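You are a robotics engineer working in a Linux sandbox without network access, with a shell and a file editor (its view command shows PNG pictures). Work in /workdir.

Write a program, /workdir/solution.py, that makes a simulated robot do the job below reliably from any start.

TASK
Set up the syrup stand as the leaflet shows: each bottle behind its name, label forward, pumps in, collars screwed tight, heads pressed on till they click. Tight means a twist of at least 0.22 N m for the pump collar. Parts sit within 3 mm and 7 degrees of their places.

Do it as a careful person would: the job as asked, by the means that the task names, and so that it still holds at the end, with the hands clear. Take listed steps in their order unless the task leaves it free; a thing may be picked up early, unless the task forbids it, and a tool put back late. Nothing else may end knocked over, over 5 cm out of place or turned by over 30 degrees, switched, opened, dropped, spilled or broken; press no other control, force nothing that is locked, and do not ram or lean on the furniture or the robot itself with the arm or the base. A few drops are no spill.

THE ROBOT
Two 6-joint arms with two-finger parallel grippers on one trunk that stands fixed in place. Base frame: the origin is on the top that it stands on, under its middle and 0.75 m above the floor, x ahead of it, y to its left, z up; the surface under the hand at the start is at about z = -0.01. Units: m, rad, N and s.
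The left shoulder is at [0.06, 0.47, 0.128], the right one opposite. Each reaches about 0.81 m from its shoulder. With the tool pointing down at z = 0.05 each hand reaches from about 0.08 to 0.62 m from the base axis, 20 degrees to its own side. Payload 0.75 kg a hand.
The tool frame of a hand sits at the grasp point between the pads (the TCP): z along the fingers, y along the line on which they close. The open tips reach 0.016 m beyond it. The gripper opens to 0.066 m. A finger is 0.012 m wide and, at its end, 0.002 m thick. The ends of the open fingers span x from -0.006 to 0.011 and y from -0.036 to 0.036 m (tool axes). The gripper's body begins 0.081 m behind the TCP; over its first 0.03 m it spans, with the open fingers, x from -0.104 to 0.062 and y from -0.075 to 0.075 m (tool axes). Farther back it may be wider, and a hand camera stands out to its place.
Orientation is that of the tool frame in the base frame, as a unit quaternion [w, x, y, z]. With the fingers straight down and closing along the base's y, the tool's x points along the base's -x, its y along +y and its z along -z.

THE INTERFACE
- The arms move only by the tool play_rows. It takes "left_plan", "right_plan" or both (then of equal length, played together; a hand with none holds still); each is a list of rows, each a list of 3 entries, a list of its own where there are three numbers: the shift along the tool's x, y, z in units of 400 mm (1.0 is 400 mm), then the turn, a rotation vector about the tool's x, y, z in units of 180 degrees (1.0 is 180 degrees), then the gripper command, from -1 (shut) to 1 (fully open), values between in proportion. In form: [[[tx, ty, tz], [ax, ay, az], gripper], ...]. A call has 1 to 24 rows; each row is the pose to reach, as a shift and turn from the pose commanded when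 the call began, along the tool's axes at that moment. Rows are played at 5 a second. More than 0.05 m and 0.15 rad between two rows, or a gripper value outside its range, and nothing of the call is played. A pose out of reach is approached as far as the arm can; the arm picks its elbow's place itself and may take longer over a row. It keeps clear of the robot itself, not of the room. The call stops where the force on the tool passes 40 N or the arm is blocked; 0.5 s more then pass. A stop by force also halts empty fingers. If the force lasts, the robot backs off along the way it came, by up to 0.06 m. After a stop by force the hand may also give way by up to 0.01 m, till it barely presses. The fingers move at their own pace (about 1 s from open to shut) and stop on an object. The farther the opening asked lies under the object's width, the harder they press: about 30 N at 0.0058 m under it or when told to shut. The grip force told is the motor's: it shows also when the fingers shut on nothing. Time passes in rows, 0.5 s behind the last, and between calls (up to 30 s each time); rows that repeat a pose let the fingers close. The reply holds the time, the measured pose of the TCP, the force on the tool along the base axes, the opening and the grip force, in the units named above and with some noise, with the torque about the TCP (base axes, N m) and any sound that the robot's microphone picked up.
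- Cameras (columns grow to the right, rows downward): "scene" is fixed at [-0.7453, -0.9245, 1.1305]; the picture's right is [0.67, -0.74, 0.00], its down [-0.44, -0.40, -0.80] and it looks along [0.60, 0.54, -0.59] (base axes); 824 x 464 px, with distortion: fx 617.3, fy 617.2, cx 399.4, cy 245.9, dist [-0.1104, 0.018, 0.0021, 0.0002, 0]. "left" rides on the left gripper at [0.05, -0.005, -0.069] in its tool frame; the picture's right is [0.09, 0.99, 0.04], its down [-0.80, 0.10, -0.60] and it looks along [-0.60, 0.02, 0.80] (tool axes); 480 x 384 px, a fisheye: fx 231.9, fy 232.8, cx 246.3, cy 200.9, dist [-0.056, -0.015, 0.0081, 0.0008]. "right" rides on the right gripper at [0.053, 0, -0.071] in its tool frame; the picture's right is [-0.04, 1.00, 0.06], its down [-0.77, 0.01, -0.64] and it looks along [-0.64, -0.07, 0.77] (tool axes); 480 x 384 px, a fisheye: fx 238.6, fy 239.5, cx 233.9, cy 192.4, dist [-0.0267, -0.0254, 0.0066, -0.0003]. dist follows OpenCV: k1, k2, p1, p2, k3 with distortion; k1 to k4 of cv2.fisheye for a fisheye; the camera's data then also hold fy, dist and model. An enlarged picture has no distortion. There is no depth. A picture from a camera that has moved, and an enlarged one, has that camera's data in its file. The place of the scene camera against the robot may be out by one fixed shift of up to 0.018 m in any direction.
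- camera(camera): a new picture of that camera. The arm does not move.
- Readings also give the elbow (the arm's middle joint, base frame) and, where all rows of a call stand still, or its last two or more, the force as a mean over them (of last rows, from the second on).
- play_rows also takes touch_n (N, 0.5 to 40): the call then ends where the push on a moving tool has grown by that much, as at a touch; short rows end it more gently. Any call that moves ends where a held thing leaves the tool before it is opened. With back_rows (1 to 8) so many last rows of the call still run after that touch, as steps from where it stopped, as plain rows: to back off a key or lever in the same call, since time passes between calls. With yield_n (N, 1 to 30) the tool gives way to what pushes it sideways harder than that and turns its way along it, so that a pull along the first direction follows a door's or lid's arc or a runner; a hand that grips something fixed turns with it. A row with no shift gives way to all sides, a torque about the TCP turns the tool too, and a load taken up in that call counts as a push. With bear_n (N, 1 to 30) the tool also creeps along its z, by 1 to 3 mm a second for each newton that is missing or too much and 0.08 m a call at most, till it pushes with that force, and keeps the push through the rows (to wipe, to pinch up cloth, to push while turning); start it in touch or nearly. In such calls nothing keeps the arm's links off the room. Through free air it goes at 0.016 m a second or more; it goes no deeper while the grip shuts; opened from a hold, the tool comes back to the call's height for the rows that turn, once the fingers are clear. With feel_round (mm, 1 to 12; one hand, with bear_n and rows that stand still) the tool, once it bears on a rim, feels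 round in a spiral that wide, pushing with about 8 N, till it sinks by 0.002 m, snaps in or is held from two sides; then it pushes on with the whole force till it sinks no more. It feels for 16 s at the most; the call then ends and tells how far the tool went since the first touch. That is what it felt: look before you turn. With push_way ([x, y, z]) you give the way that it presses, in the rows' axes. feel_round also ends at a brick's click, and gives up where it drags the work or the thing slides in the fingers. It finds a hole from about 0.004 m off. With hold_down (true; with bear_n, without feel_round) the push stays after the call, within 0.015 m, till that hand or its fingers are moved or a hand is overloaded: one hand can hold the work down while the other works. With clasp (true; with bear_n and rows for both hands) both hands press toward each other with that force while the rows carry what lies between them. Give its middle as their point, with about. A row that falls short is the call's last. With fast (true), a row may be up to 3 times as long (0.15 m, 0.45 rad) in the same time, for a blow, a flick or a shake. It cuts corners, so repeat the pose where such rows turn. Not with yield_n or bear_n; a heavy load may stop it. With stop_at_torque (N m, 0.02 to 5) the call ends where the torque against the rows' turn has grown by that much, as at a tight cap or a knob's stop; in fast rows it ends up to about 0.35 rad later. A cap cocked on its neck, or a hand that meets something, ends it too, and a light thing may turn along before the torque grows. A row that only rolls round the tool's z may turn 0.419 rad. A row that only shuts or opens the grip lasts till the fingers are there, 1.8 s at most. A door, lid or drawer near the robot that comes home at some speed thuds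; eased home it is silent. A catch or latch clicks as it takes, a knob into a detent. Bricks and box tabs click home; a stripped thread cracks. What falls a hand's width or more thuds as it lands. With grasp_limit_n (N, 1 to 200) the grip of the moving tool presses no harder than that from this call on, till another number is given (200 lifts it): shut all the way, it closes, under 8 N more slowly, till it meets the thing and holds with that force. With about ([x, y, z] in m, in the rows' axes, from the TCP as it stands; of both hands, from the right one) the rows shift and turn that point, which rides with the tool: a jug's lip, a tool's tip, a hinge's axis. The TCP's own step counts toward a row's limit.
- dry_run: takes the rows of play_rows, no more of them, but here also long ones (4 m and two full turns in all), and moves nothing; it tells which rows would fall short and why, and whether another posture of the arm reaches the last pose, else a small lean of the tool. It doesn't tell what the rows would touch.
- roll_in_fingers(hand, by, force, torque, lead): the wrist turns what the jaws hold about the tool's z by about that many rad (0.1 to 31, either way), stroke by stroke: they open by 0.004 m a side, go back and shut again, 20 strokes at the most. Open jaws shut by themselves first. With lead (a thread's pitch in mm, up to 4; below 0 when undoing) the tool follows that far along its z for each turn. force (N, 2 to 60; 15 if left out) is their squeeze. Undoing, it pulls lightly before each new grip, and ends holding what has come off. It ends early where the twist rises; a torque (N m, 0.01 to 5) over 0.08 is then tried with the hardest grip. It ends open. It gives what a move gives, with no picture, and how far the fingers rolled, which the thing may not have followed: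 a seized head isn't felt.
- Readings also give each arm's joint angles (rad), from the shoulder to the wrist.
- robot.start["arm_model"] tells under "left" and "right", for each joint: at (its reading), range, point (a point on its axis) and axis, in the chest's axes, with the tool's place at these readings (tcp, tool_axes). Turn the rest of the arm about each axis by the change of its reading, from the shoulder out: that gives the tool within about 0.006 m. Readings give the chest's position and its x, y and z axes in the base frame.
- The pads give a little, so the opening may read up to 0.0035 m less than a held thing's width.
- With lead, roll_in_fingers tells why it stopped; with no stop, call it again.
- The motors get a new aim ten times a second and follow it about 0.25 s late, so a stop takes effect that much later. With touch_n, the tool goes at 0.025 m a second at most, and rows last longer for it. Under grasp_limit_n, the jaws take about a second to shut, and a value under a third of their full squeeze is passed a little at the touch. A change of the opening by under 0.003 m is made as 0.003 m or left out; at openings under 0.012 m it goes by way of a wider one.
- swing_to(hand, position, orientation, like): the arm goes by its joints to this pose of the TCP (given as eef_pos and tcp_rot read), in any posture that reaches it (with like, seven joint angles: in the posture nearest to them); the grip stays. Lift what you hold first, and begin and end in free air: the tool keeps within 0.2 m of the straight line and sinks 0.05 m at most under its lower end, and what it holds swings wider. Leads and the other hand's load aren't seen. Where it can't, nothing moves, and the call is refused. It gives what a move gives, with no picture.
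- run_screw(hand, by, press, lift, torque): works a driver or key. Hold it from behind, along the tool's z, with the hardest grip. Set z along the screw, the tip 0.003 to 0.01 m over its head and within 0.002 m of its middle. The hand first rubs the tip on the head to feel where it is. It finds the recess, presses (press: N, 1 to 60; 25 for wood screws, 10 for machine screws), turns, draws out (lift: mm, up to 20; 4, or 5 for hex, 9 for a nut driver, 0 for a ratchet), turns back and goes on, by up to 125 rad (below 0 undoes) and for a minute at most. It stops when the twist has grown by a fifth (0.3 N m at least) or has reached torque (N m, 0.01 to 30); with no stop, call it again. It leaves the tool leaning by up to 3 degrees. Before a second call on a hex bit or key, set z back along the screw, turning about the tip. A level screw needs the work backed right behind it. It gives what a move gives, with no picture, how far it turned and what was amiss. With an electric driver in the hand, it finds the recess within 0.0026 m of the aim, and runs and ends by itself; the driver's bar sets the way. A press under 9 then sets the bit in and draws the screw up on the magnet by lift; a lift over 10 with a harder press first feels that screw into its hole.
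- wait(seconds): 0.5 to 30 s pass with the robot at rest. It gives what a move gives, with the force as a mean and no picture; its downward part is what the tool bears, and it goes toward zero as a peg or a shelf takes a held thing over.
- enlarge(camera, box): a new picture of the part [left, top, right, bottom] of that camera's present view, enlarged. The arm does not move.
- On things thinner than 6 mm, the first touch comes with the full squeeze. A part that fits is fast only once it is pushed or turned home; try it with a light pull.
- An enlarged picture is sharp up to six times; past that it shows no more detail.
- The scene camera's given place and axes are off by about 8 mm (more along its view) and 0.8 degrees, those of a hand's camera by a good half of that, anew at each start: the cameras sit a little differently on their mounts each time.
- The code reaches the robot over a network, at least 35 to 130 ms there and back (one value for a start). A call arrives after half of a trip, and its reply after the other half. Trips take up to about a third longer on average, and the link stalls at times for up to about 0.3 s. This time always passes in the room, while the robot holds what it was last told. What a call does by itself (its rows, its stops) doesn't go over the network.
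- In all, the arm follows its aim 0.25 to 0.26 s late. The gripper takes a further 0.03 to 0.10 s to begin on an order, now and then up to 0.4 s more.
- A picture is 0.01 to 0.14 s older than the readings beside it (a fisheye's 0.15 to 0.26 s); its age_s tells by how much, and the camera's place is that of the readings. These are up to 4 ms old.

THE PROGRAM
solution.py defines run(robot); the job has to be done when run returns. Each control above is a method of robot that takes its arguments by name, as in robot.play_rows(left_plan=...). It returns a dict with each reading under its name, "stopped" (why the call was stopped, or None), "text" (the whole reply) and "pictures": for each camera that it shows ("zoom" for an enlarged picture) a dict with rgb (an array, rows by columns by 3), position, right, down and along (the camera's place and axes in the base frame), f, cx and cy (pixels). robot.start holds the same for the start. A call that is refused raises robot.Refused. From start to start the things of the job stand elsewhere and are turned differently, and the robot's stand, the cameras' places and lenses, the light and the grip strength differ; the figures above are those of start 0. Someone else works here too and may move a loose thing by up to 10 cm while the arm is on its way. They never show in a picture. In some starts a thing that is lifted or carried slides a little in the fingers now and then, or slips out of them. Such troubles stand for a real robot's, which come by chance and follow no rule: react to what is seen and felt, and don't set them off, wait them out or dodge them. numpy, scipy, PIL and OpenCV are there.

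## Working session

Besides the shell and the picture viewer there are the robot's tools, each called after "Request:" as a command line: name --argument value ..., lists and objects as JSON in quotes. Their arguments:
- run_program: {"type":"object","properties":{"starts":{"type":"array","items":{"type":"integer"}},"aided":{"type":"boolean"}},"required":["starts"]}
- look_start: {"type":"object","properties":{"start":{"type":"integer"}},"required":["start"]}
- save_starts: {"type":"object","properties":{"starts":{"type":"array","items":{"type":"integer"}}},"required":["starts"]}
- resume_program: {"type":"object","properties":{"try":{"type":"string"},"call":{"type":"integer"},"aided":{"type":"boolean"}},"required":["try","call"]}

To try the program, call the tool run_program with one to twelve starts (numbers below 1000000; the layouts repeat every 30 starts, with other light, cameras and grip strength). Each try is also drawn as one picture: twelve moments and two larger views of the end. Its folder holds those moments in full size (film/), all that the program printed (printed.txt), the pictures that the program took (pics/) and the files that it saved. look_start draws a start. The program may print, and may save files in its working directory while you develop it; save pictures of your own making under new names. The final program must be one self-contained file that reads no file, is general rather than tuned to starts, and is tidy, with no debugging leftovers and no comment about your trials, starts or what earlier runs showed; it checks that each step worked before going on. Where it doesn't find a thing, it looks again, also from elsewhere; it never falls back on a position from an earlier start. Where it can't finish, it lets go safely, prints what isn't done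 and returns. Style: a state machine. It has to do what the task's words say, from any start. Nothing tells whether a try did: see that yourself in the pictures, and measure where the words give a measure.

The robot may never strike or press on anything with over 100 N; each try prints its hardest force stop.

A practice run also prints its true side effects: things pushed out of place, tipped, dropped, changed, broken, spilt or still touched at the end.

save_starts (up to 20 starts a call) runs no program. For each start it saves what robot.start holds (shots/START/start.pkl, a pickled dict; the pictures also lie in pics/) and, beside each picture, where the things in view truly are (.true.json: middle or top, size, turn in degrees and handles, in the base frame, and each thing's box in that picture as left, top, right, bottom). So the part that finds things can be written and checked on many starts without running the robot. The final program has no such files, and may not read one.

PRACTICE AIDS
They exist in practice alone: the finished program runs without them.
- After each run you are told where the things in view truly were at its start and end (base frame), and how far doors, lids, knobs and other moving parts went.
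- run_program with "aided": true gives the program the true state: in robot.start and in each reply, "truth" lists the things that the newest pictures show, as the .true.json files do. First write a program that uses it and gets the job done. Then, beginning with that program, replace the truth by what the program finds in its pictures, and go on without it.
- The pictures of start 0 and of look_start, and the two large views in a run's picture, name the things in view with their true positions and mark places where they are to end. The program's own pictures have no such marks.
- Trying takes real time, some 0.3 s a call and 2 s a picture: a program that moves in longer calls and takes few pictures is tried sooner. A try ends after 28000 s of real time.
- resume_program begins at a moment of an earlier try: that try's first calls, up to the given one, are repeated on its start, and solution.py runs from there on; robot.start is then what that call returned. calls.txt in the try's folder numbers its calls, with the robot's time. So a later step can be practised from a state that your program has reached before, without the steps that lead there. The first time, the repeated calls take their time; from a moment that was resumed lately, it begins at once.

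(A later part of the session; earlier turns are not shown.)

Request:
run_program --starts '[56,57,58,59,60,61,62,63,65,67,68,71]' --aided true

```text
start 56: the program ran to its end; ended at 1229 s after 720 calls; force stops 0; side effects: none; picture: runs/035_start56/film.png
truly, at the start (base frame, m): vanilla syrup bottle middle [0.362, 0.146, 0.056], turned 6.0 degrees; syrup pump middle [0.221, -0.326, 0.081], turned -18.0 degrees; cherry syrup bottle middle [0.404, 0.224, 0.056], turned -78.0 degrees; syrup pump middle [0.273, -0.33, 0.081], turned -40.0 degrees; mint syrup bottle middle [0.149, 0.137, 0.056], turned -51.0 degrees; syrup pump middle [0.325, -0.335, 0.081], turned 56.0 degrees; pump collar middle [0.187, 0.08, 0.006], turned -109.0 degrees; pump head middle [0.204, -0.073, 0.008], turned -119.0 degrees; pump collar middle [0.247, 0.069, 0.006], turned -129.0 degrees; pump head middle [0.209, -0.163, 0.008], turned 17.0 degrees; pump collar middle [0.243, -0.036, 0.006], turned -132.0 degrees; pump head middle [0.308, -0.238, 0.008], turned -103.0 degrees; pump holder middle [0.273, -0.33, 0.055], turned -5.0 degrees; syrup stand leaflet middle [0.539, -0.16, 0.13], turned -94.0 degrees; syrup stand middle [0.357, -0.066, 0.013], turned -90.0 degrees; wooden hopper lid middle [0.346, 0.372, 0.008], turned -75.0 degrees
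truly, at the end (base frame, m): vanilla syrup bottle middle [0.367, 0.012, 0.065], turned -92.0 degrees; syrup pump middle [0.366, 0.011, 0.093], turned 12.0 degrees; cherry syrup bottle middle [0.366, -0.066, 0.065], turned -92.0 degrees; syrup pump middle [0.366, -0.066, 0.093], turned -36.0 degrees; mint syrup bottle middle [0.365, -0.144, 0.065], turned -92.0 degrees; syrup pump middle [0.365, -0.145, 0.093], turned 15.0 degrees; pump collar middle [0.367, 0.012, 0.12], turned 73.0 degrees; pump head middle [0.352, 0.012, 0.166], turned -90.0 degrees; pump collar middle [0.366, -0.066, 0.12], turned 125.0 degrees; pump head middle [0.351, -0.066, 0.166], turned -90.0 degrees; pump collar middle [0.365, -0.144, 0.12], turned -5.0 degrees; pump head middle [0.351, -0.145, 0.166], turned -90.0 degrees; pump holder middle [0.273, -0.331, 0.055], turned -5.0 degrees; copper grounds spout middle [0.239, 0.508, 0.017], turned -122.0 degrees; timer knob middle [0.226, 0.429, 0.007], turned -64.0 degrees; rubber bellows middle [0.337, 0.489, 0.016], turned -95.0 degrees
The syrup stand is set up.

start 57: the program ran to its end; ended at 1238 s after 738 calls; force stops 0; side effects: none; picture: runs/035_start57/film.png
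truly, at the start (base frame, m): vanilla syrup bottle middle [0.31, 0.031, 0.056], turned -89.0 degrees; syrup pump middle [0.322, -0.466, 0.083], turned 135.0 degrees; cherry syrup bottle middle [0.36, 0.144, 0.056], turned 103.0 degrees; syrup pump middle [0.376, -0.464, 0.083], turned -159.0 degrees; mint syrup bottle middle [0.455, 0.081, 0.056], turned -68.0 degrees; syrup pump middle [0.43, -0.461, 0.083], turned -5.0 degrees; pump collar middle [0.202, -0.153, 0.004], turned -52.0 degrees; pump head middle [0.287, -0.257, 0.006], turned -107.0 degrees; pump collar middle [0.289, -0.084, 0.004], turned -133.0 degrees; pump head middle [0.292, -0.316, 0.006], turned -81.0 degrees; pump collar middle [0.263, -0.147, 0.004], turned -81.0 degrees; pump head middle [0.445, -0.33, 0.006], turned -89.0 degrees; bean hopper middle [0.373, 0.408, 0.022], turned -96.0 degrees; coffee grinder base middle [0.304, 0.53, 0.073], turned -82.0 degrees; rubber bellows middle [0.274, 0.397, 0.013], turned -95.0 degrees; finger guard middle [0.407, 0.324, 0.009], turned -89.0 degrees
truly, at the end (base frame, m): vanilla syrup bottle middle [0.425, -0.063, 0.066], turned -85.0 degrees; cherry syrup bottle middle [0.435, -0.144, 0.066], turned -86.0 degrees; syrup pump middle [0.434, -0.144, 0.095], turned -174.0 degrees; mint syrup bottle middle [0.444, -0.225, 0.066], turned -85.0 degrees; syrup pump middle [0.444, -0.225, 0.095], turned -66.0 degrees; pump collar middle [0.425, -0.063, 0.123], turned -180.0 degrees; pump head middle [0.41, -0.064, 0.171], turned -84.0 degrees; pump collar middle [0.444, -0.225, 0.123], turned 19.0 degrees; pump head middle [0.42, -0.146, 0.171], turned -83.0 degrees; pump collar middle [0.435, -0.144, 0.123], turned 68.0 degrees; pump head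 middle [0.429, -0.226, 0.17], turned -85.0 degrees; rubber bellows middle [0.274, 0.397, 0.013], turned -95.0 degrees; pump holder middle [0.376, -0.464, 0.055], turned 3.0 degrees; coffee grinder base middle [0.304, 0.53, 0.073], turned -82.0 degrees; copper grounds spout middle [0.185, 0.357, 0.014], turned -136.0 degrees; bean hopper middle [0.373, 0.408, 0.022], turned -96.0 degrees
The syrup stand is set up.

start 58: the program ran to its end; ended at 1206 s after 683 calls; force stops 0; side effects: none; picture: runs/035_start58/film.png
truly, at the start (base frame, m): vanilla syrup bottle middle [0.264, 0.029, 0.057], turned -142.0 degrees; syrup pump middle [0.348, -0.446, 0.083], turned -98.0 degrees; cherry syrup bottle middle [0.403, 0.232, 0.057], turned -120.0 degrees; syrup pump middle [0.401, -0.437, 0.083], turned -18.0 degrees; mint syrup bottle middle [0.431, 0.054, 0.057], turned -97.0 degrees; syrup pump middle [0.454, -0.428, 0.083], turned 116.0 degrees; pump collar middle [0.248, -0.105, 0.005], turned -116.0 degrees; pump head middle [0.345, -0.236, 0.007], turned -68.0 degrees; pump collar middle [0.312, -0.061, 0.005], turned -72.0 degrees; pump head middle [0.402, -0.349, 0.007], turned -89.0 degrees; pump collar middle [0.265, -0.172, 0.005], turned -78.0 degrees; pump head middle [0.23, -0.356, 0.007], turned -53.0 degrees; coffee grinder base middle [0.355, 0.539, 0.077], turned -54.0 degrees; bean hopper middle [0.396, 0.413, 0.022], turned -129.0 degrees; pump holder middle [0.401, -0.437, 0.056], turned 10.0 degrees; rubber bellows middle [0.294, 0.379, 0.013], turned -83.0 degrees
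truly, at the end (base frame, m): vanilla syrup bottle middle [0.444, -0.077, 0.066], turned -87.0 degrees; syrup pump middle [0.444, -0.077, 0.095], turned -101.0 degrees; cherry syrup bottle middle [0.451, -0.158, 0.066], turned -87.0 degrees; syrup pump middle [0.451, -0.158, 0.095], turned -45.0 degrees; mint syrup bottle middle [0.458, -0.237, 0.066], turned -87.0 degrees; syrup pump middle [0.458, -0.237, 0.095], turned 50.0 degrees; pump collar middle [0.451, -0.158, 0.123], turned 125.0 degrees; pump head middle [0.429, -0.078, 0.17], turned -85.0 degrees; pump collar middle [0.458, -0.237, 0.123], turned 121.0 degrees; pump head middle [0.443, -0.238, 0.17], turned -85.0 degrees; pump collar middle [0.444, -0.077, 0.123], turned 144.0 degrees; pump head middle [0.436, -0.159, 0.17], turned -85.0 degrees; pump holder middle [0.401, -0.437, 0.056], turned 10.0 degrees; rubber bellows middle [0.294, 0.379, 0.013], turned -83.0 degrees; copper grounds spout middle [0.175, 0.358, 0.016], turned -78.0 degrees; timer knob middle [0.237, 0.327, 0.006], turned -48.0 degrees
The syrup stand is set up.

start 59: the program ran to its end; ended at 1228 s after 718 calls; force stops 0; side effects: none; picture: runs/035_start59/film.png
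truly, at the start (base frame, m): vanilla syrup bottle middle [0.416, 0.166, 0.055], turned -47.0 degrees; syrup pump middle [0.288, -0.338, 0.082], turned -123.0 degrees; cherry syrup bottle middle [0.184, 0.098, 0.055], turned 6.0 degrees; syrup pump middle [0.341, -0.351, 0.082], turned 155.0 degrees; mint syrup bottle middle [0.244, 0.253, 0.055], turned -65.0 degrees; syrup pump middle [0.393, -0.365, 0.082], turned 103.0 degrees; pump collar middle [0.265, 0.083, 0.003], turned -105.0 degrees; pump head middle [0.271, -0.082, 0.006], turned 59.0 degrees; pump collar middle [0.242, -0.162, 0.003], turned -108.0 degrees; pump head middle [0.231, -0.023, 0.006], turned -33.0 degrees; pump collar middle [0.22, -0.117, 0.003], turned -80.0 degrees; pump head middle [0.091, -0.107, 0.006], turned -137.0 degrees; syrup stand middle [0.377, -0.067, 0.011], turned -93.0 degrees; pump holder middle [0.341, -0.351, 0.054], turned -15.0 degrees; syrup stand leaflet middle [0.561, -0.116, 0.128], turned -89.0 degrees; wooden hopper lid middle [0.291, 0.372, 0.005], turned -108.0 degrees
truly, at the end (base frame, m): vanilla syrup bottle middle [0.389, 0.014, 0.065], turned -93.0 degrees; syrup pump middle [0.389, 0.013, 0.093], turned -80.0 degrees; cherry syrup bottle middle [0.385, -0.069, 0.065], turned -94.0 degrees; syrup pump middle [0.385, -0.069, 0.093], turned -165.0 degrees; mint syrup bottle middle [0.381, -0.148, 0.065], turned -95.0 degrees; syrup pump middle [0.381, -0.148, 0.093], turned 83.0 degrees; pump collar middle [0.389, 0.014, 0.122], turned 135.0 degrees; pump head middle [0.367, -0.147, 0.169], turned -94.0 degrees; pump collar middle [0.381, -0.148, 0.122], turned 96.0 degrees; pump head middle [0.374, 0.014, 0.169], turned -94.0 degrees; pump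 collar middle [0.385, -0.069, 0.122], turned 75.0 degrees; pump head middle [0.37, -0.068, 0.169], turned -93.0 degrees; pump holder middle [0.341, -0.351, 0.054], turned -15.0 degrees; timer knob middle [0.208, 0.407, 0.005], turned -119.0 degrees; rubber bellows middle [0.289, 0.513, 0.013], turned -138.0 degrees; wooden hopper lid middle [0.291, 0.372, 0.005], turned -108.0 degrees
237 the mint bottle has slid in the fingers
The syrup stand is set up.

start 60: the program ran to its end; ended at 1292 s after 744 calls; force stops 0; side effects: none; picture: runs/035_start60/film.png
truly, at the start (base frame, m): vanilla syrup bottle middle [0.169, 0.133, 0.046], turned -138.0 degrees; syrup pump middle [0.334, -0.319, 0.071], turned -47.0 degrees; cherry syrup bottle middle [0.423, 0.297, 0.046], turned 12.0 degrees; syrup pump middle [0.376, -0.348, 0.071], turned 18.0 degrees; mint syrup bottle middle [0.455, 0.148, 0.046], turned -90.0 degrees; syrup pump middle [0.417, -0.377, 0.071], turned -29.0 degrees; pump collar middle [0.313, 0.175, -0.002], turned -119.0 degrees; pump head middle [0.271, -0.2, 0.0], turned 152.0 degrees; pump collar middle [0.248, 0.109, -0.002], turned -18.0 degrees; pump head middle [0.188, -0.111, 0.0], turned -100.0 degrees; pump collar middle [0.236, 0.015, -0.002], turned -126.0 degrees; pump head middle [0.152, -0.163, 0.0], turned -98.0 degrees; syrup stand middle [0.357, -0.042, 0.005], turned -102.0 degrees; pump holder middle [0.376, -0.348, 0.046], turned -35.0 degrees; syrup stand leaflet middle [0.562, -0.066, 0.123], turned -100.0 degrees; wooden hopper lid middle [0.377, 0.405, 0.0], turned -111.0 degrees
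truly, at the end (base frame, m): vanilla syrup bottle middle [0.381, 0.031, 0.056], turned -103.0 degrees; syrup pump middle [0.381, 0.031, 0.082], turned 21.0 degrees; cherry syrup bottle middle [0.365, -0.044, 0.056], turned -104.0 degrees; syrup pump middle [0.364, -0.044, 0.082], turned 71.0 degrees; mint syrup bottle middle [0.35, -0.118, 0.056], turned -103.0 degrees; syrup pump middle [0.35, -0.118, 0.082], turned -39.0 degrees; pump collar middle [0.35, -0.118, 0.109], turned -11.0 degrees; pump head middle [0.351, -0.041, 0.153], turned -102.0 degrees; pump collar middle [0.365, -0.044, 0.109], turned 117.0 degrees; pump head middle [0.367, 0.035, 0.154], turned -103.0 degrees; pump collar middle [0.381, 0.031, 0.109], turned -40.0 degrees; pump head middle [0.336, -0.116, 0.153], turned -101.0 degrees; pump holder middle [0.375, -0.348, 0.046], turned -35.0 degrees; copper grounds spout middle [0.296, 0.534, 0.009], turned -136.0 degrees; timer knob middle [0.34, 0.481, -0.001], turned -116.0 degrees; wooden hopper lid middle [0.377, 0.405, 0.0], turned -111.0 degrees
The syrup stand is set up.

start 61: the program ran to its end; ended at 1321 s after 771 calls; force stops 0; side effects: none; picture: runs/035_start61/film.png
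truly, at the start (base frame, m): vanilla syrup bottle middle [0.311, 0.113, 0.054], turned -125.0 degrees; syrup pump middle [0.183, -0.366, 0.08], turned 107.0 degrees; cherry syrup bottle middle [0.107, 0.127, 0.054], turned 119.0 degrees; syrup pump middle [0.235, -0.358, 0.08], turned 149.0 degrees; mint syrup bottle middle [0.389, 0.192, 0.054], turned -117.0 degrees; syrup pump middle [0.288, -0.35, 0.08], turned 98.0 degrees; pump collar middle [0.224, 0.085, 0.003], turned -89.0 degrees; pump head middle [0.175, -0.166, 0.005], turned -80.0 degrees; pump collar middle [0.15, -0.015, 0.003], turned 95.0 degrees; pump head middle [0.274, -0.252, 0.005], turned -96.0 degrees; pump collar middle [0.215, -0.107, 0.003], turned 165.0 degrees; pump head middle [0.093, -0.098, 0.005], turned -66.0 degrees; syrup stand middle [0.325, -0.084, 0.011], turned -96.0 degrees; pump holder middle [0.235, -0.358, 0.053], turned 8.0 degrees; syrup stand leaflet middle [0.527, -0.099, 0.128], turned -95.0 degrees; finger guard middle [0.418, 0.331, 0.009], turned -72.0 degrees
truly, at the end (base frame, m): vanilla syrup bottle middle [0.341, -0.007, 0.063], turned -97.0 degrees; syrup pump middle [0.333, -0.085, 0.091], turned 78.0 degrees; cherry syrup bottle middle [0.333, -0.085, 0.063], turned -96.0 degrees; syrup pump middle [0.342, -0.007, 0.091], turned 163.0 degrees; mint syrup bottle middle [0.325, -0.163, 0.063], turned -98.0 degrees; syrup pump middle [0.324, -0.163, 0.091], turned 37.0 degrees; pump collar middle [0.325, -0.163, 0.119], turned 61.0 degrees; pump head middle [0.319, -0.083, 0.165], turned -96.0 degrees; pump collar middle [0.341, -0.007, 0.119], turned -113.0 degrees; pump head middle [0.31, -0.162, 0.165], turned -96.0 degrees; pump collar middle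 [0.333, -0.085, 0.119], turned -59.0 degrees; pump head middle [0.327, -0.006, 0.165], turned -95.0 degrees; pump holder middle [0.235, -0.358, 0.053], turned 9.0 degrees; copper grounds spout middle [0.255, 0.511, 0.016], turned -106.0 degrees; timer knob middle [0.25, 0.439, 0.005], turned -72.0 degrees; rubber bellows middle [0.329, 0.486, 0.012], turned -89.0 degrees
The syrup stand is set up.

start 62: the program ran to its end; ended at 1248 s after 712 calls; force stops 0; side effects: none; picture: runs/035_start62/film.png
truly, at the start (base frame, m): vanilla syrup bottle middle [0.142, 0.277, 0.05], turned 160.0 degrees; syrup pump middle [0.243, -0.247, 0.076], turned 25.0 degrees; cherry syrup bottle middle [0.375, 0.115, 0.05], turned -119.0 degrees; syrup pump middle [0.292, -0.267, 0.076], turned 0.0 degrees; mint syrup bottle middle [0.082, 0.083, 0.05], turned -101.0 degrees; syrup pump middle [0.341, -0.287, 0.076], turned 36.0 degrees; pump collar middle [0.247, 0.125, 0.0], turned -93.0 degrees; pump head middle [0.19, -0.029, 0.002], turned 3.0 degrees; pump collar middle [0.203, 0.033, 0.0], turned -92.0 degrees; pump head middle [0.174, -0.174, 0.002], turned -82.0 degrees; pump collar middle [0.161, -0.111, 0.0], turned -142.0 degrees; pump head middle [0.035, -0.121, 0.002], turned -135.0 degrees; pump holder middle [0.292, -0.267, 0.049], turned -22.0 degrees; syrup stand leaflet middle [0.52, -0.068, 0.124], turned -94.0 degrees; syrup stand middle [0.298, -0.052, 0.007], turned -94.0 degrees; wooden hopper lid middle [0.227, 0.379, 0.001], turned -73.0 degrees
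truly, at the end (base frame, m): vanilla syrup bottle middle [0.312, 0.026, 0.06], turned -97.0 degrees; syrup pump middle [0.312, 0.027, 0.087], turned 74.0 degrees; cherry syrup bottle middle [0.306, -0.052, 0.06], turned -96.0 degrees; syrup pump middle [0.305, -0.052, 0.087], turned 19.0 degrees; mint syrup bottle middle [0.3, -0.13, 0.06], turned -94.0 degrees; syrup pump middle [0.299, -0.13, 0.087], turned 9.0 degrees; pump collar middle [0.306, -0.052, 0.115], turned 31.0 degrees; pump head middle [0.285, -0.129, 0.161], turned -94.0 degrees; pump collar middle [0.3, -0.13, 0.115], turned -92.0 degrees; pump head middle [0.291, -0.051, 0.161], turned -94.0 degrees; pump collar middle [0.312, 0.026, 0.115], turned -126.0 degrees; pump head middle [0.297, 0.028, 0.161], turned -94.0 degrees; wooden hopper lid middle [0.227, 0.379, 0.001], turned -73.0 degrees; rubber bellows middle [0.28, 0.525, 0.009], turned -72.0 degrees; timer knob middle [0.195, 0.473, 0.0], turned -70.0 degrees; bean hopper middle [0.367, 0.498, 0.017], turned -92.0 degrees
595 the head is not where it was
The syrup stand is set up.

start 63: the program ran to its end; ended at 1242 s after 744 calls; force stops 0; side effects: none; picture: runs/035_start63/film.png
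truly, at the start (base frame, m): vanilla syrup bottle middle [0.29, 0.27, 0.053], turned -102.0 degrees; syrup pump middle [0.278, -0.299, 0.079], turned -62.0 degrees; cherry syrup bottle middle [0.173, 0.076, 0.053], turned -65.0 degrees; syrup pump middle [0.33, -0.314, 0.079], turned 72.0 degrees; mint syrup bottle middle [0.435, 0.22, 0.053], turned 38.0 degrees; syrup pump middle [0.382, -0.329, 0.079], turned -140.0 degrees; pump collar middle [0.278, 0.193, 0.001], turned -98.0 degrees; pump head middle [0.215, -0.071, 0.003], turned -138.0 degrees; pump collar middle [0.279, 0.103, 0.001], turned -103.0 degrees; pump head middle [0.325, -0.194, 0.003], turned -54.0 degrees; pump collar middle [0.271, 0.035, 0.001], turned -91.0 degrees; pump head middle [0.186, -0.19, 0.003], turned -119.0 degrees; syrup stand middle [0.392, -0.023, 0.009], turned -98.0 degrees; pump holder middle [0.33, -0.314, 0.052], turned -16.0 degrees; syrup stand leaflet middle [0.566, -0.135, 0.125], turned -96.0 degrees; wooden hopper lid middle [0.332, 0.394, 0.003], turned -43.0 degrees
truly, at the end (base frame, m): vanilla syrup bottle middle [0.411, 0.055, 0.063], turned -99.0 degrees; syrup pump middle [0.401, -0.025, 0.091], turned -15.0 degrees; cherry syrup bottle middle [0.401, -0.025, 0.063], turned -99.0 degrees; syrup pump middle [0.389, -0.105, 0.091], turned 72.0 degrees; mint syrup bottle middle [0.389, -0.105, 0.063], turned -99.0 degrees; syrup pump middle [0.411, 0.055, 0.091], turned -141.0 degrees; pump collar middle [0.389, -0.105, 0.12], turned -160.0 degrees; pump head middle [0.397, 0.057, 0.167], turned -99.0 degrees; pump collar middle [0.401, -0.025, 0.12], turned -66.0 degrees; pump head middle [0.374, -0.103, 0.167], turned -98.0 degrees; pump collar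 middle [0.411, 0.055, 0.12], turned -145.0 degrees; pump head middle [0.386, -0.024, 0.167], turned -96.0 degrees; pump holder middle [0.33, -0.314, 0.052], turned -17.0 degrees; timer knob middle [0.212, 0.438, 0.002], turned -136.0 degrees; rubber bellows middle [0.284, 0.529, 0.009], turned -89.0 degrees; wooden hopper lid middle [0.332, 0.394, 0.003], turned -43.0 degrees
556 the collar is not where it was
The syrup stand is set up.

start 65: the program ran to its end; ended at 481 s after 275 calls; force stops 0; side effects: none; picture: runs/035_start65/film.png
truly, at the start (base frame, m): vanilla syrup bottle middle [0.39, 0.275, 0.054], turned 166.0 degrees; syrup pump middle [0.027, -0.296, 0.079], turned 148.0 degrees; cherry syrup bottle middle [0.327, 0.156, 0.054], turned -106.0 degrees; syrup pump middle [0.076, -0.312, 0.079], turned -92.0 degrees; mint syrup bottle middle [0.188, 0.146, 0.054], turned -119.0 degrees; syrup pump middle [0.124, -0.329, 0.079], turned -15.0 degrees; pump collar middle [0.242, 0.064, 0.005], turned -107.0 degrees; pump head middle [0.132, -0.072, 0.007], turned -98.0 degrees; pump collar middle [0.194, 0.012, 0.005], turned -115.0 degrees; pump head middle [0.168, -0.13, 0.007], turned -121.0 degrees; pump collar middle [0.156, -0.021, 0.005], turned -118.0 degrees; pump head middle [0.103, -0.104, 0.007], turned -137.0 degrees; syrup stand leaflet middle [0.48, -0.101, 0.129], turned -112.0 degrees; syrup stand middle [0.295, -0.065, 0.012], turned -105.0 degrees; pump holder middle [0.076, -0.312, 0.053], turned -18.0 degrees; finger guard middle [0.457, 0.345, 0.01], turned -154.0 degrees
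truly, at the end (base frame, m): vanilla syrup bottle middle [0.39, 0.275, 0.054], turned 166.0 degrees; syrup pump middle [0.027, -0.296, 0.079], turned 148.0 degrees; cherry syrup bottle middle [0.327, 0.156, 0.054], turned -106.0 degrees; syrup pump middle [0.076, -0.312, 0.079], turned -92.0 degrees; mint syrup bottle middle [0.188, 0.146, 0.054], turned -119.0 degrees; syrup pump middle [0.124, -0.329, 0.079], turned -15.0 degrees; pump collar middle [0.242, 0.064, 0.005], turned -107.0 degrees; pump head middle [0.132, -0.072, 0.007], turned -98.0 degrees; pump collar middle [0.194, 0.012, 0.005], turned -115.0 degrees; pump head middle [0.168, -0.13, 0.007], turned -121.0 degrees; pump collar middle [0.156, -0.021, 0.005], turned -118.0 degrees; pump head middle [0.103, -0.104, 0.007], turned -137.0 degrees; wooden hopper lid middle [0.307, 0.414, 0.007], turned -128.0 degrees; timer knob middle [0.231, 0.419, 0.005], turned -137.0 degrees; copper grounds spout middle [0.233, 0.533, 0.015], turned -54.0 degrees; rubber bellows middle [0.365, 0.485, 0.014], turned -105.0 degrees
273 no bottle can be brought to its place
273 no bottle can be brought to its place
273 no bottle can be brought to its place
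273 no bottle can be brought to its place
273 no bottle can be brought to its place
273 no bottle can be brought to its place
Not done: bottle 1, bottle 2, bottle 3, pump 1, pump 2, pump 3, collar 1, collar 2, collar 3, head 1, head 2, head 3. Last trouble: no bottle can be brought to its place.

start 67: the program ran to its end; ended at 1317 s after 763 calls; force stops 0; side effects: none; picture: runs/035_start67/film.png
truly, at the start (base frame, m): vanilla syrup bottle middle [0.463, 0.366, 0.05], turned -10.0 degrees; syrup pump middle [0.11, -0.307, 0.076], turned -87.0 degrees; cherry syrup bottle middle [0.378, 0.231, 0.05], turned -118.0 degrees; syrup pump middle [0.161, -0.297, 0.076], turned 25.0 degrees; mint syrup bottle middle [0.352, 0.139, 0.05], turned -70.0 degrees; syrup pump middle [0.213, -0.288, 0.076], turned -71.0 degrees; pump collar middle [0.161, 0.103, 0.0], turned -126.0 degrees; pump head middle [0.172, -0.047, 0.002], turned -124.0 degrees; pump collar middle [0.221, 0.082, 0.0], turned 124.0 degrees; pump head middle [0.26, -0.18, 0.002], turned -115.0 degrees; pump collar middle [0.189, 0.006, 0.0], turned -71.0 degrees; pump head middle [0.198, -0.164, 0.002], turned 54.0 degrees; syrup stand middle [0.336, -0.037, 0.007], turned -112.0 degrees; syrup stand leaflet middle [0.532, -0.042, 0.125], turned -104.0 degrees; pump holder middle [0.161, -0.297, 0.049], turned 11.0 degrees; wooden hopper lid middle [0.359, 0.386, 0.002], turned -54.0 degrees
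truly, at the end (base frame, m): vanilla syrup bottle middle [0.373, 0.034, 0.06], turned -113.0 degrees; syrup pump middle [0.344, -0.04, 0.087], turned -120.0 degrees; cherry syrup bottle middle [0.344, -0.04, 0.06], turned -114.0 degrees; syrup pump middle [0.315, -0.112, 0.087], turned -22.0 degrees; mint syrup bottle middle [0.314, -0.112, 0.06], turned -113.0 degrees; syrup pump middle [0.373, 0.034, 0.087], turned -164.0 degrees; pump collar middle [0.373, 0.034, 0.115], turned 79.0 degrees; pump head middle [0.359, 0.039, 0.16], turned -111.0 degrees; pump collar middle [0.314, -0.112, 0.115], turned -91.0 degrees; pump head middle [0.301, -0.107, 0.16], turned -111.0 degrees; pump collar middle [0.344, -0.04, 0.115], turned 135.0 degrees; pump head middle [0.331, -0.035, 0.16], turned -112.0 degrees; copper grounds spout middle [0.288, 0.484, 0.012], turned -95.0 degrees; timer knob middle [0.237, 0.439, 0.001], turned -138.0 degrees; pump holder middle [0.161, -0.297, 0.049], turned 10.0 degrees; wooden hopper lid middle [0.359, 0.386, 0.002], turned -54.0 degrees
The syrup stand is set up.

start 68: the program ran to its end; ended at 1274 s after 758 calls; force stops 0; side effects: none; picture: runs/035_start68/film.png
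truly, at the start (base frame, m): vanilla syrup bottle middle [0.337, 0.137, 0.056], turned 146.0 degrees; syrup pump middle [0.318, -0.417, 0.081], turned 27.0 degrees; cherry syrup bottle middle [0.45, 0.076, 0.056], turned -121.0 degrees; syrup pump middle [0.365, -0.395, 0.081], turned 161.0 degrees; mint syrup bottle middle [0.177, 0.197, 0.056], turned -118.0 degrees; syrup pump middle [0.411, -0.372, 0.081], turned 154.0 degrees; pump collar middle [0.178, 0.008, 0.007], turned -104.0 degrees; pump head middle [0.255, -0.144, 0.009], turned 43.0 degrees; pump collar middle [0.294, 0.054, 0.007], turned -122.0 degrees; pump head middle [0.156, -0.167, 0.009], turned -57.0 degrees; pump collar middle [0.203, -0.114, 0.007], turned -77.0 degrees; pump head middle [0.202, -0.29, 0.009], turned -115.0 degrees; pump holder middle [0.365, -0.395, 0.055], turned 26.0 degrees; rubber bellows middle [0.374, 0.416, 0.015], turned -141.0 degrees; coffee grinder base middle [0.445, 0.583, 0.082], turned -100.0 degrees; bean hopper middle [0.484, 0.439, 0.024], turned -151.0 degrees
truly, at the end (base frame, m): vanilla syrup bottle middle [0.375, -0.024, 0.065], turned -102.0 degrees; syrup pump middle [0.374, -0.024, 0.092], turned 7.0 degrees; cherry syrup bottle middle [0.361, -0.1, 0.065], turned -101.0 degrees; syrup pump middle [0.361, -0.1, 0.092], turned 108.0 degrees; mint syrup bottle middle [0.348, -0.177, 0.065], turned -102.0 degrees; syrup pump middle [0.348, -0.177, 0.092], turned 69.0 degrees; pump collar middle [0.375, -0.024, 0.12], turned -155.0 degrees; pump head middle [0.335, -0.174, 0.165], turned -101.0 degrees; pump collar middle [0.348, -0.177, 0.12], turned 81.0 degrees; pump head middle [0.347, -0.098, 0.164], turned -98.0 degrees; pump collar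 middle [0.361, -0.1, 0.12], turned 122.0 degrees; pump head middle [0.36, -0.022, 0.164], turned -100.0 degrees; copper grounds spout middle [0.287, 0.474, 0.019], turned -55.0 degrees; pump holder middle [0.365, -0.395, 0.055], turned 26.0 degrees; timer knob middle [0.23, 0.388, 0.008], turned -143.0 degrees; rubber bellows middle [0.374, 0.416, 0.015], turned -141.0 degrees
274 the cherry bottle has slid in the fingers
The syrup stand is set up.

start 71: the program ran to its end; ended at 1317 s after 752 calls; force stops 0; side effects: none; picture: runs/035_start71/film.png
truly, at the start (base frame, m): vanilla syrup bottle middle [0.377, 0.014, 0.058], turned 103.0 degrees; syrup pump middle [0.398, -0.436, 0.084], turned 106.0 degrees; cherry syrup bottle middle [0.326, 0.091, 0.058], turned -102.0 degrees; syrup pump middle [0.446, -0.461, 0.084], turned 41.0 degrees; mint syrup bottle middle [0.471, 0.061, 0.058], turned -63.0 degrees; syrup pump middle [0.494, -0.486, 0.084], turned 116.0 degrees; pump collar middle [0.218, -0.126, 0.006], turned -67.0 degrees; pump head middle [0.265, -0.231, 0.008], turned -72.0 degrees; pump collar middle [0.232, -0.187, 0.006], turned 17.0 degrees; pump head middle [0.316, -0.28, 0.008], turned -84.0 degrees; pump collar middle [0.278, -0.138, 0.006], turned -9.0 degrees; pump head middle [0.436, -0.355, 0.008], turned 166.0 degrees; coffee grinder base middle [0.301, 0.542, 0.079], turned -89.0 degrees; pump holder middle [0.446, -0.461, 0.057], turned -28.0 degrees; bean hopper middle [0.364, 0.38, 0.023], turned -99.0 degrees; rubber bellows middle [0.282, 0.362, 0.015], turned -96.0 degrees
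truly, at the end (base frame, m): vanilla syrup bottle middle [0.412, -0.092, 0.067], turned -77.0 degrees; syrup pump middle [0.412, -0.092, 0.096], turned 163.0 degrees; cherry syrup bottle middle [0.43, -0.171, 0.067], turned -79.0 degrees; syrup pump middle [0.43, -0.171, 0.096], turned 35.0 degrees; mint syrup bottle middle [0.449, -0.25, 0.067], turned -79.0 degrees; syrup pump middle [0.449, -0.25, 0.096], turned 95.0 degrees; pump collar middle [0.412, -0.092, 0.125], turned 164.0 degrees; pump head middle [0.398, -0.096, 0.172], turned -76.0 degrees; pump collar middle [0.449, -0.25, 0.125], turned -130.0 degrees; pump head middle [0.416, -0.175, 0.172], turned -76.0 degrees; pump collar middle [0.43, -0.171, 0.125], turned -141.0 degrees; pump head middle [0.434, -0.253, 0.172], turned -78.0 degrees; rubber bellows middle [0.282, 0.362, 0.015], turned -96.0 degrees; coffee grinder base middle [0.301, 0.542, 0.079], turned -89.0 degrees; bean hopper middle [0.364, 0.38, 0.023], turned -99.0 degrees; copper grounds spout middle [0.169, 0.329, 0.017], turned -94.0 degrees
The syrup stand is set up.
```

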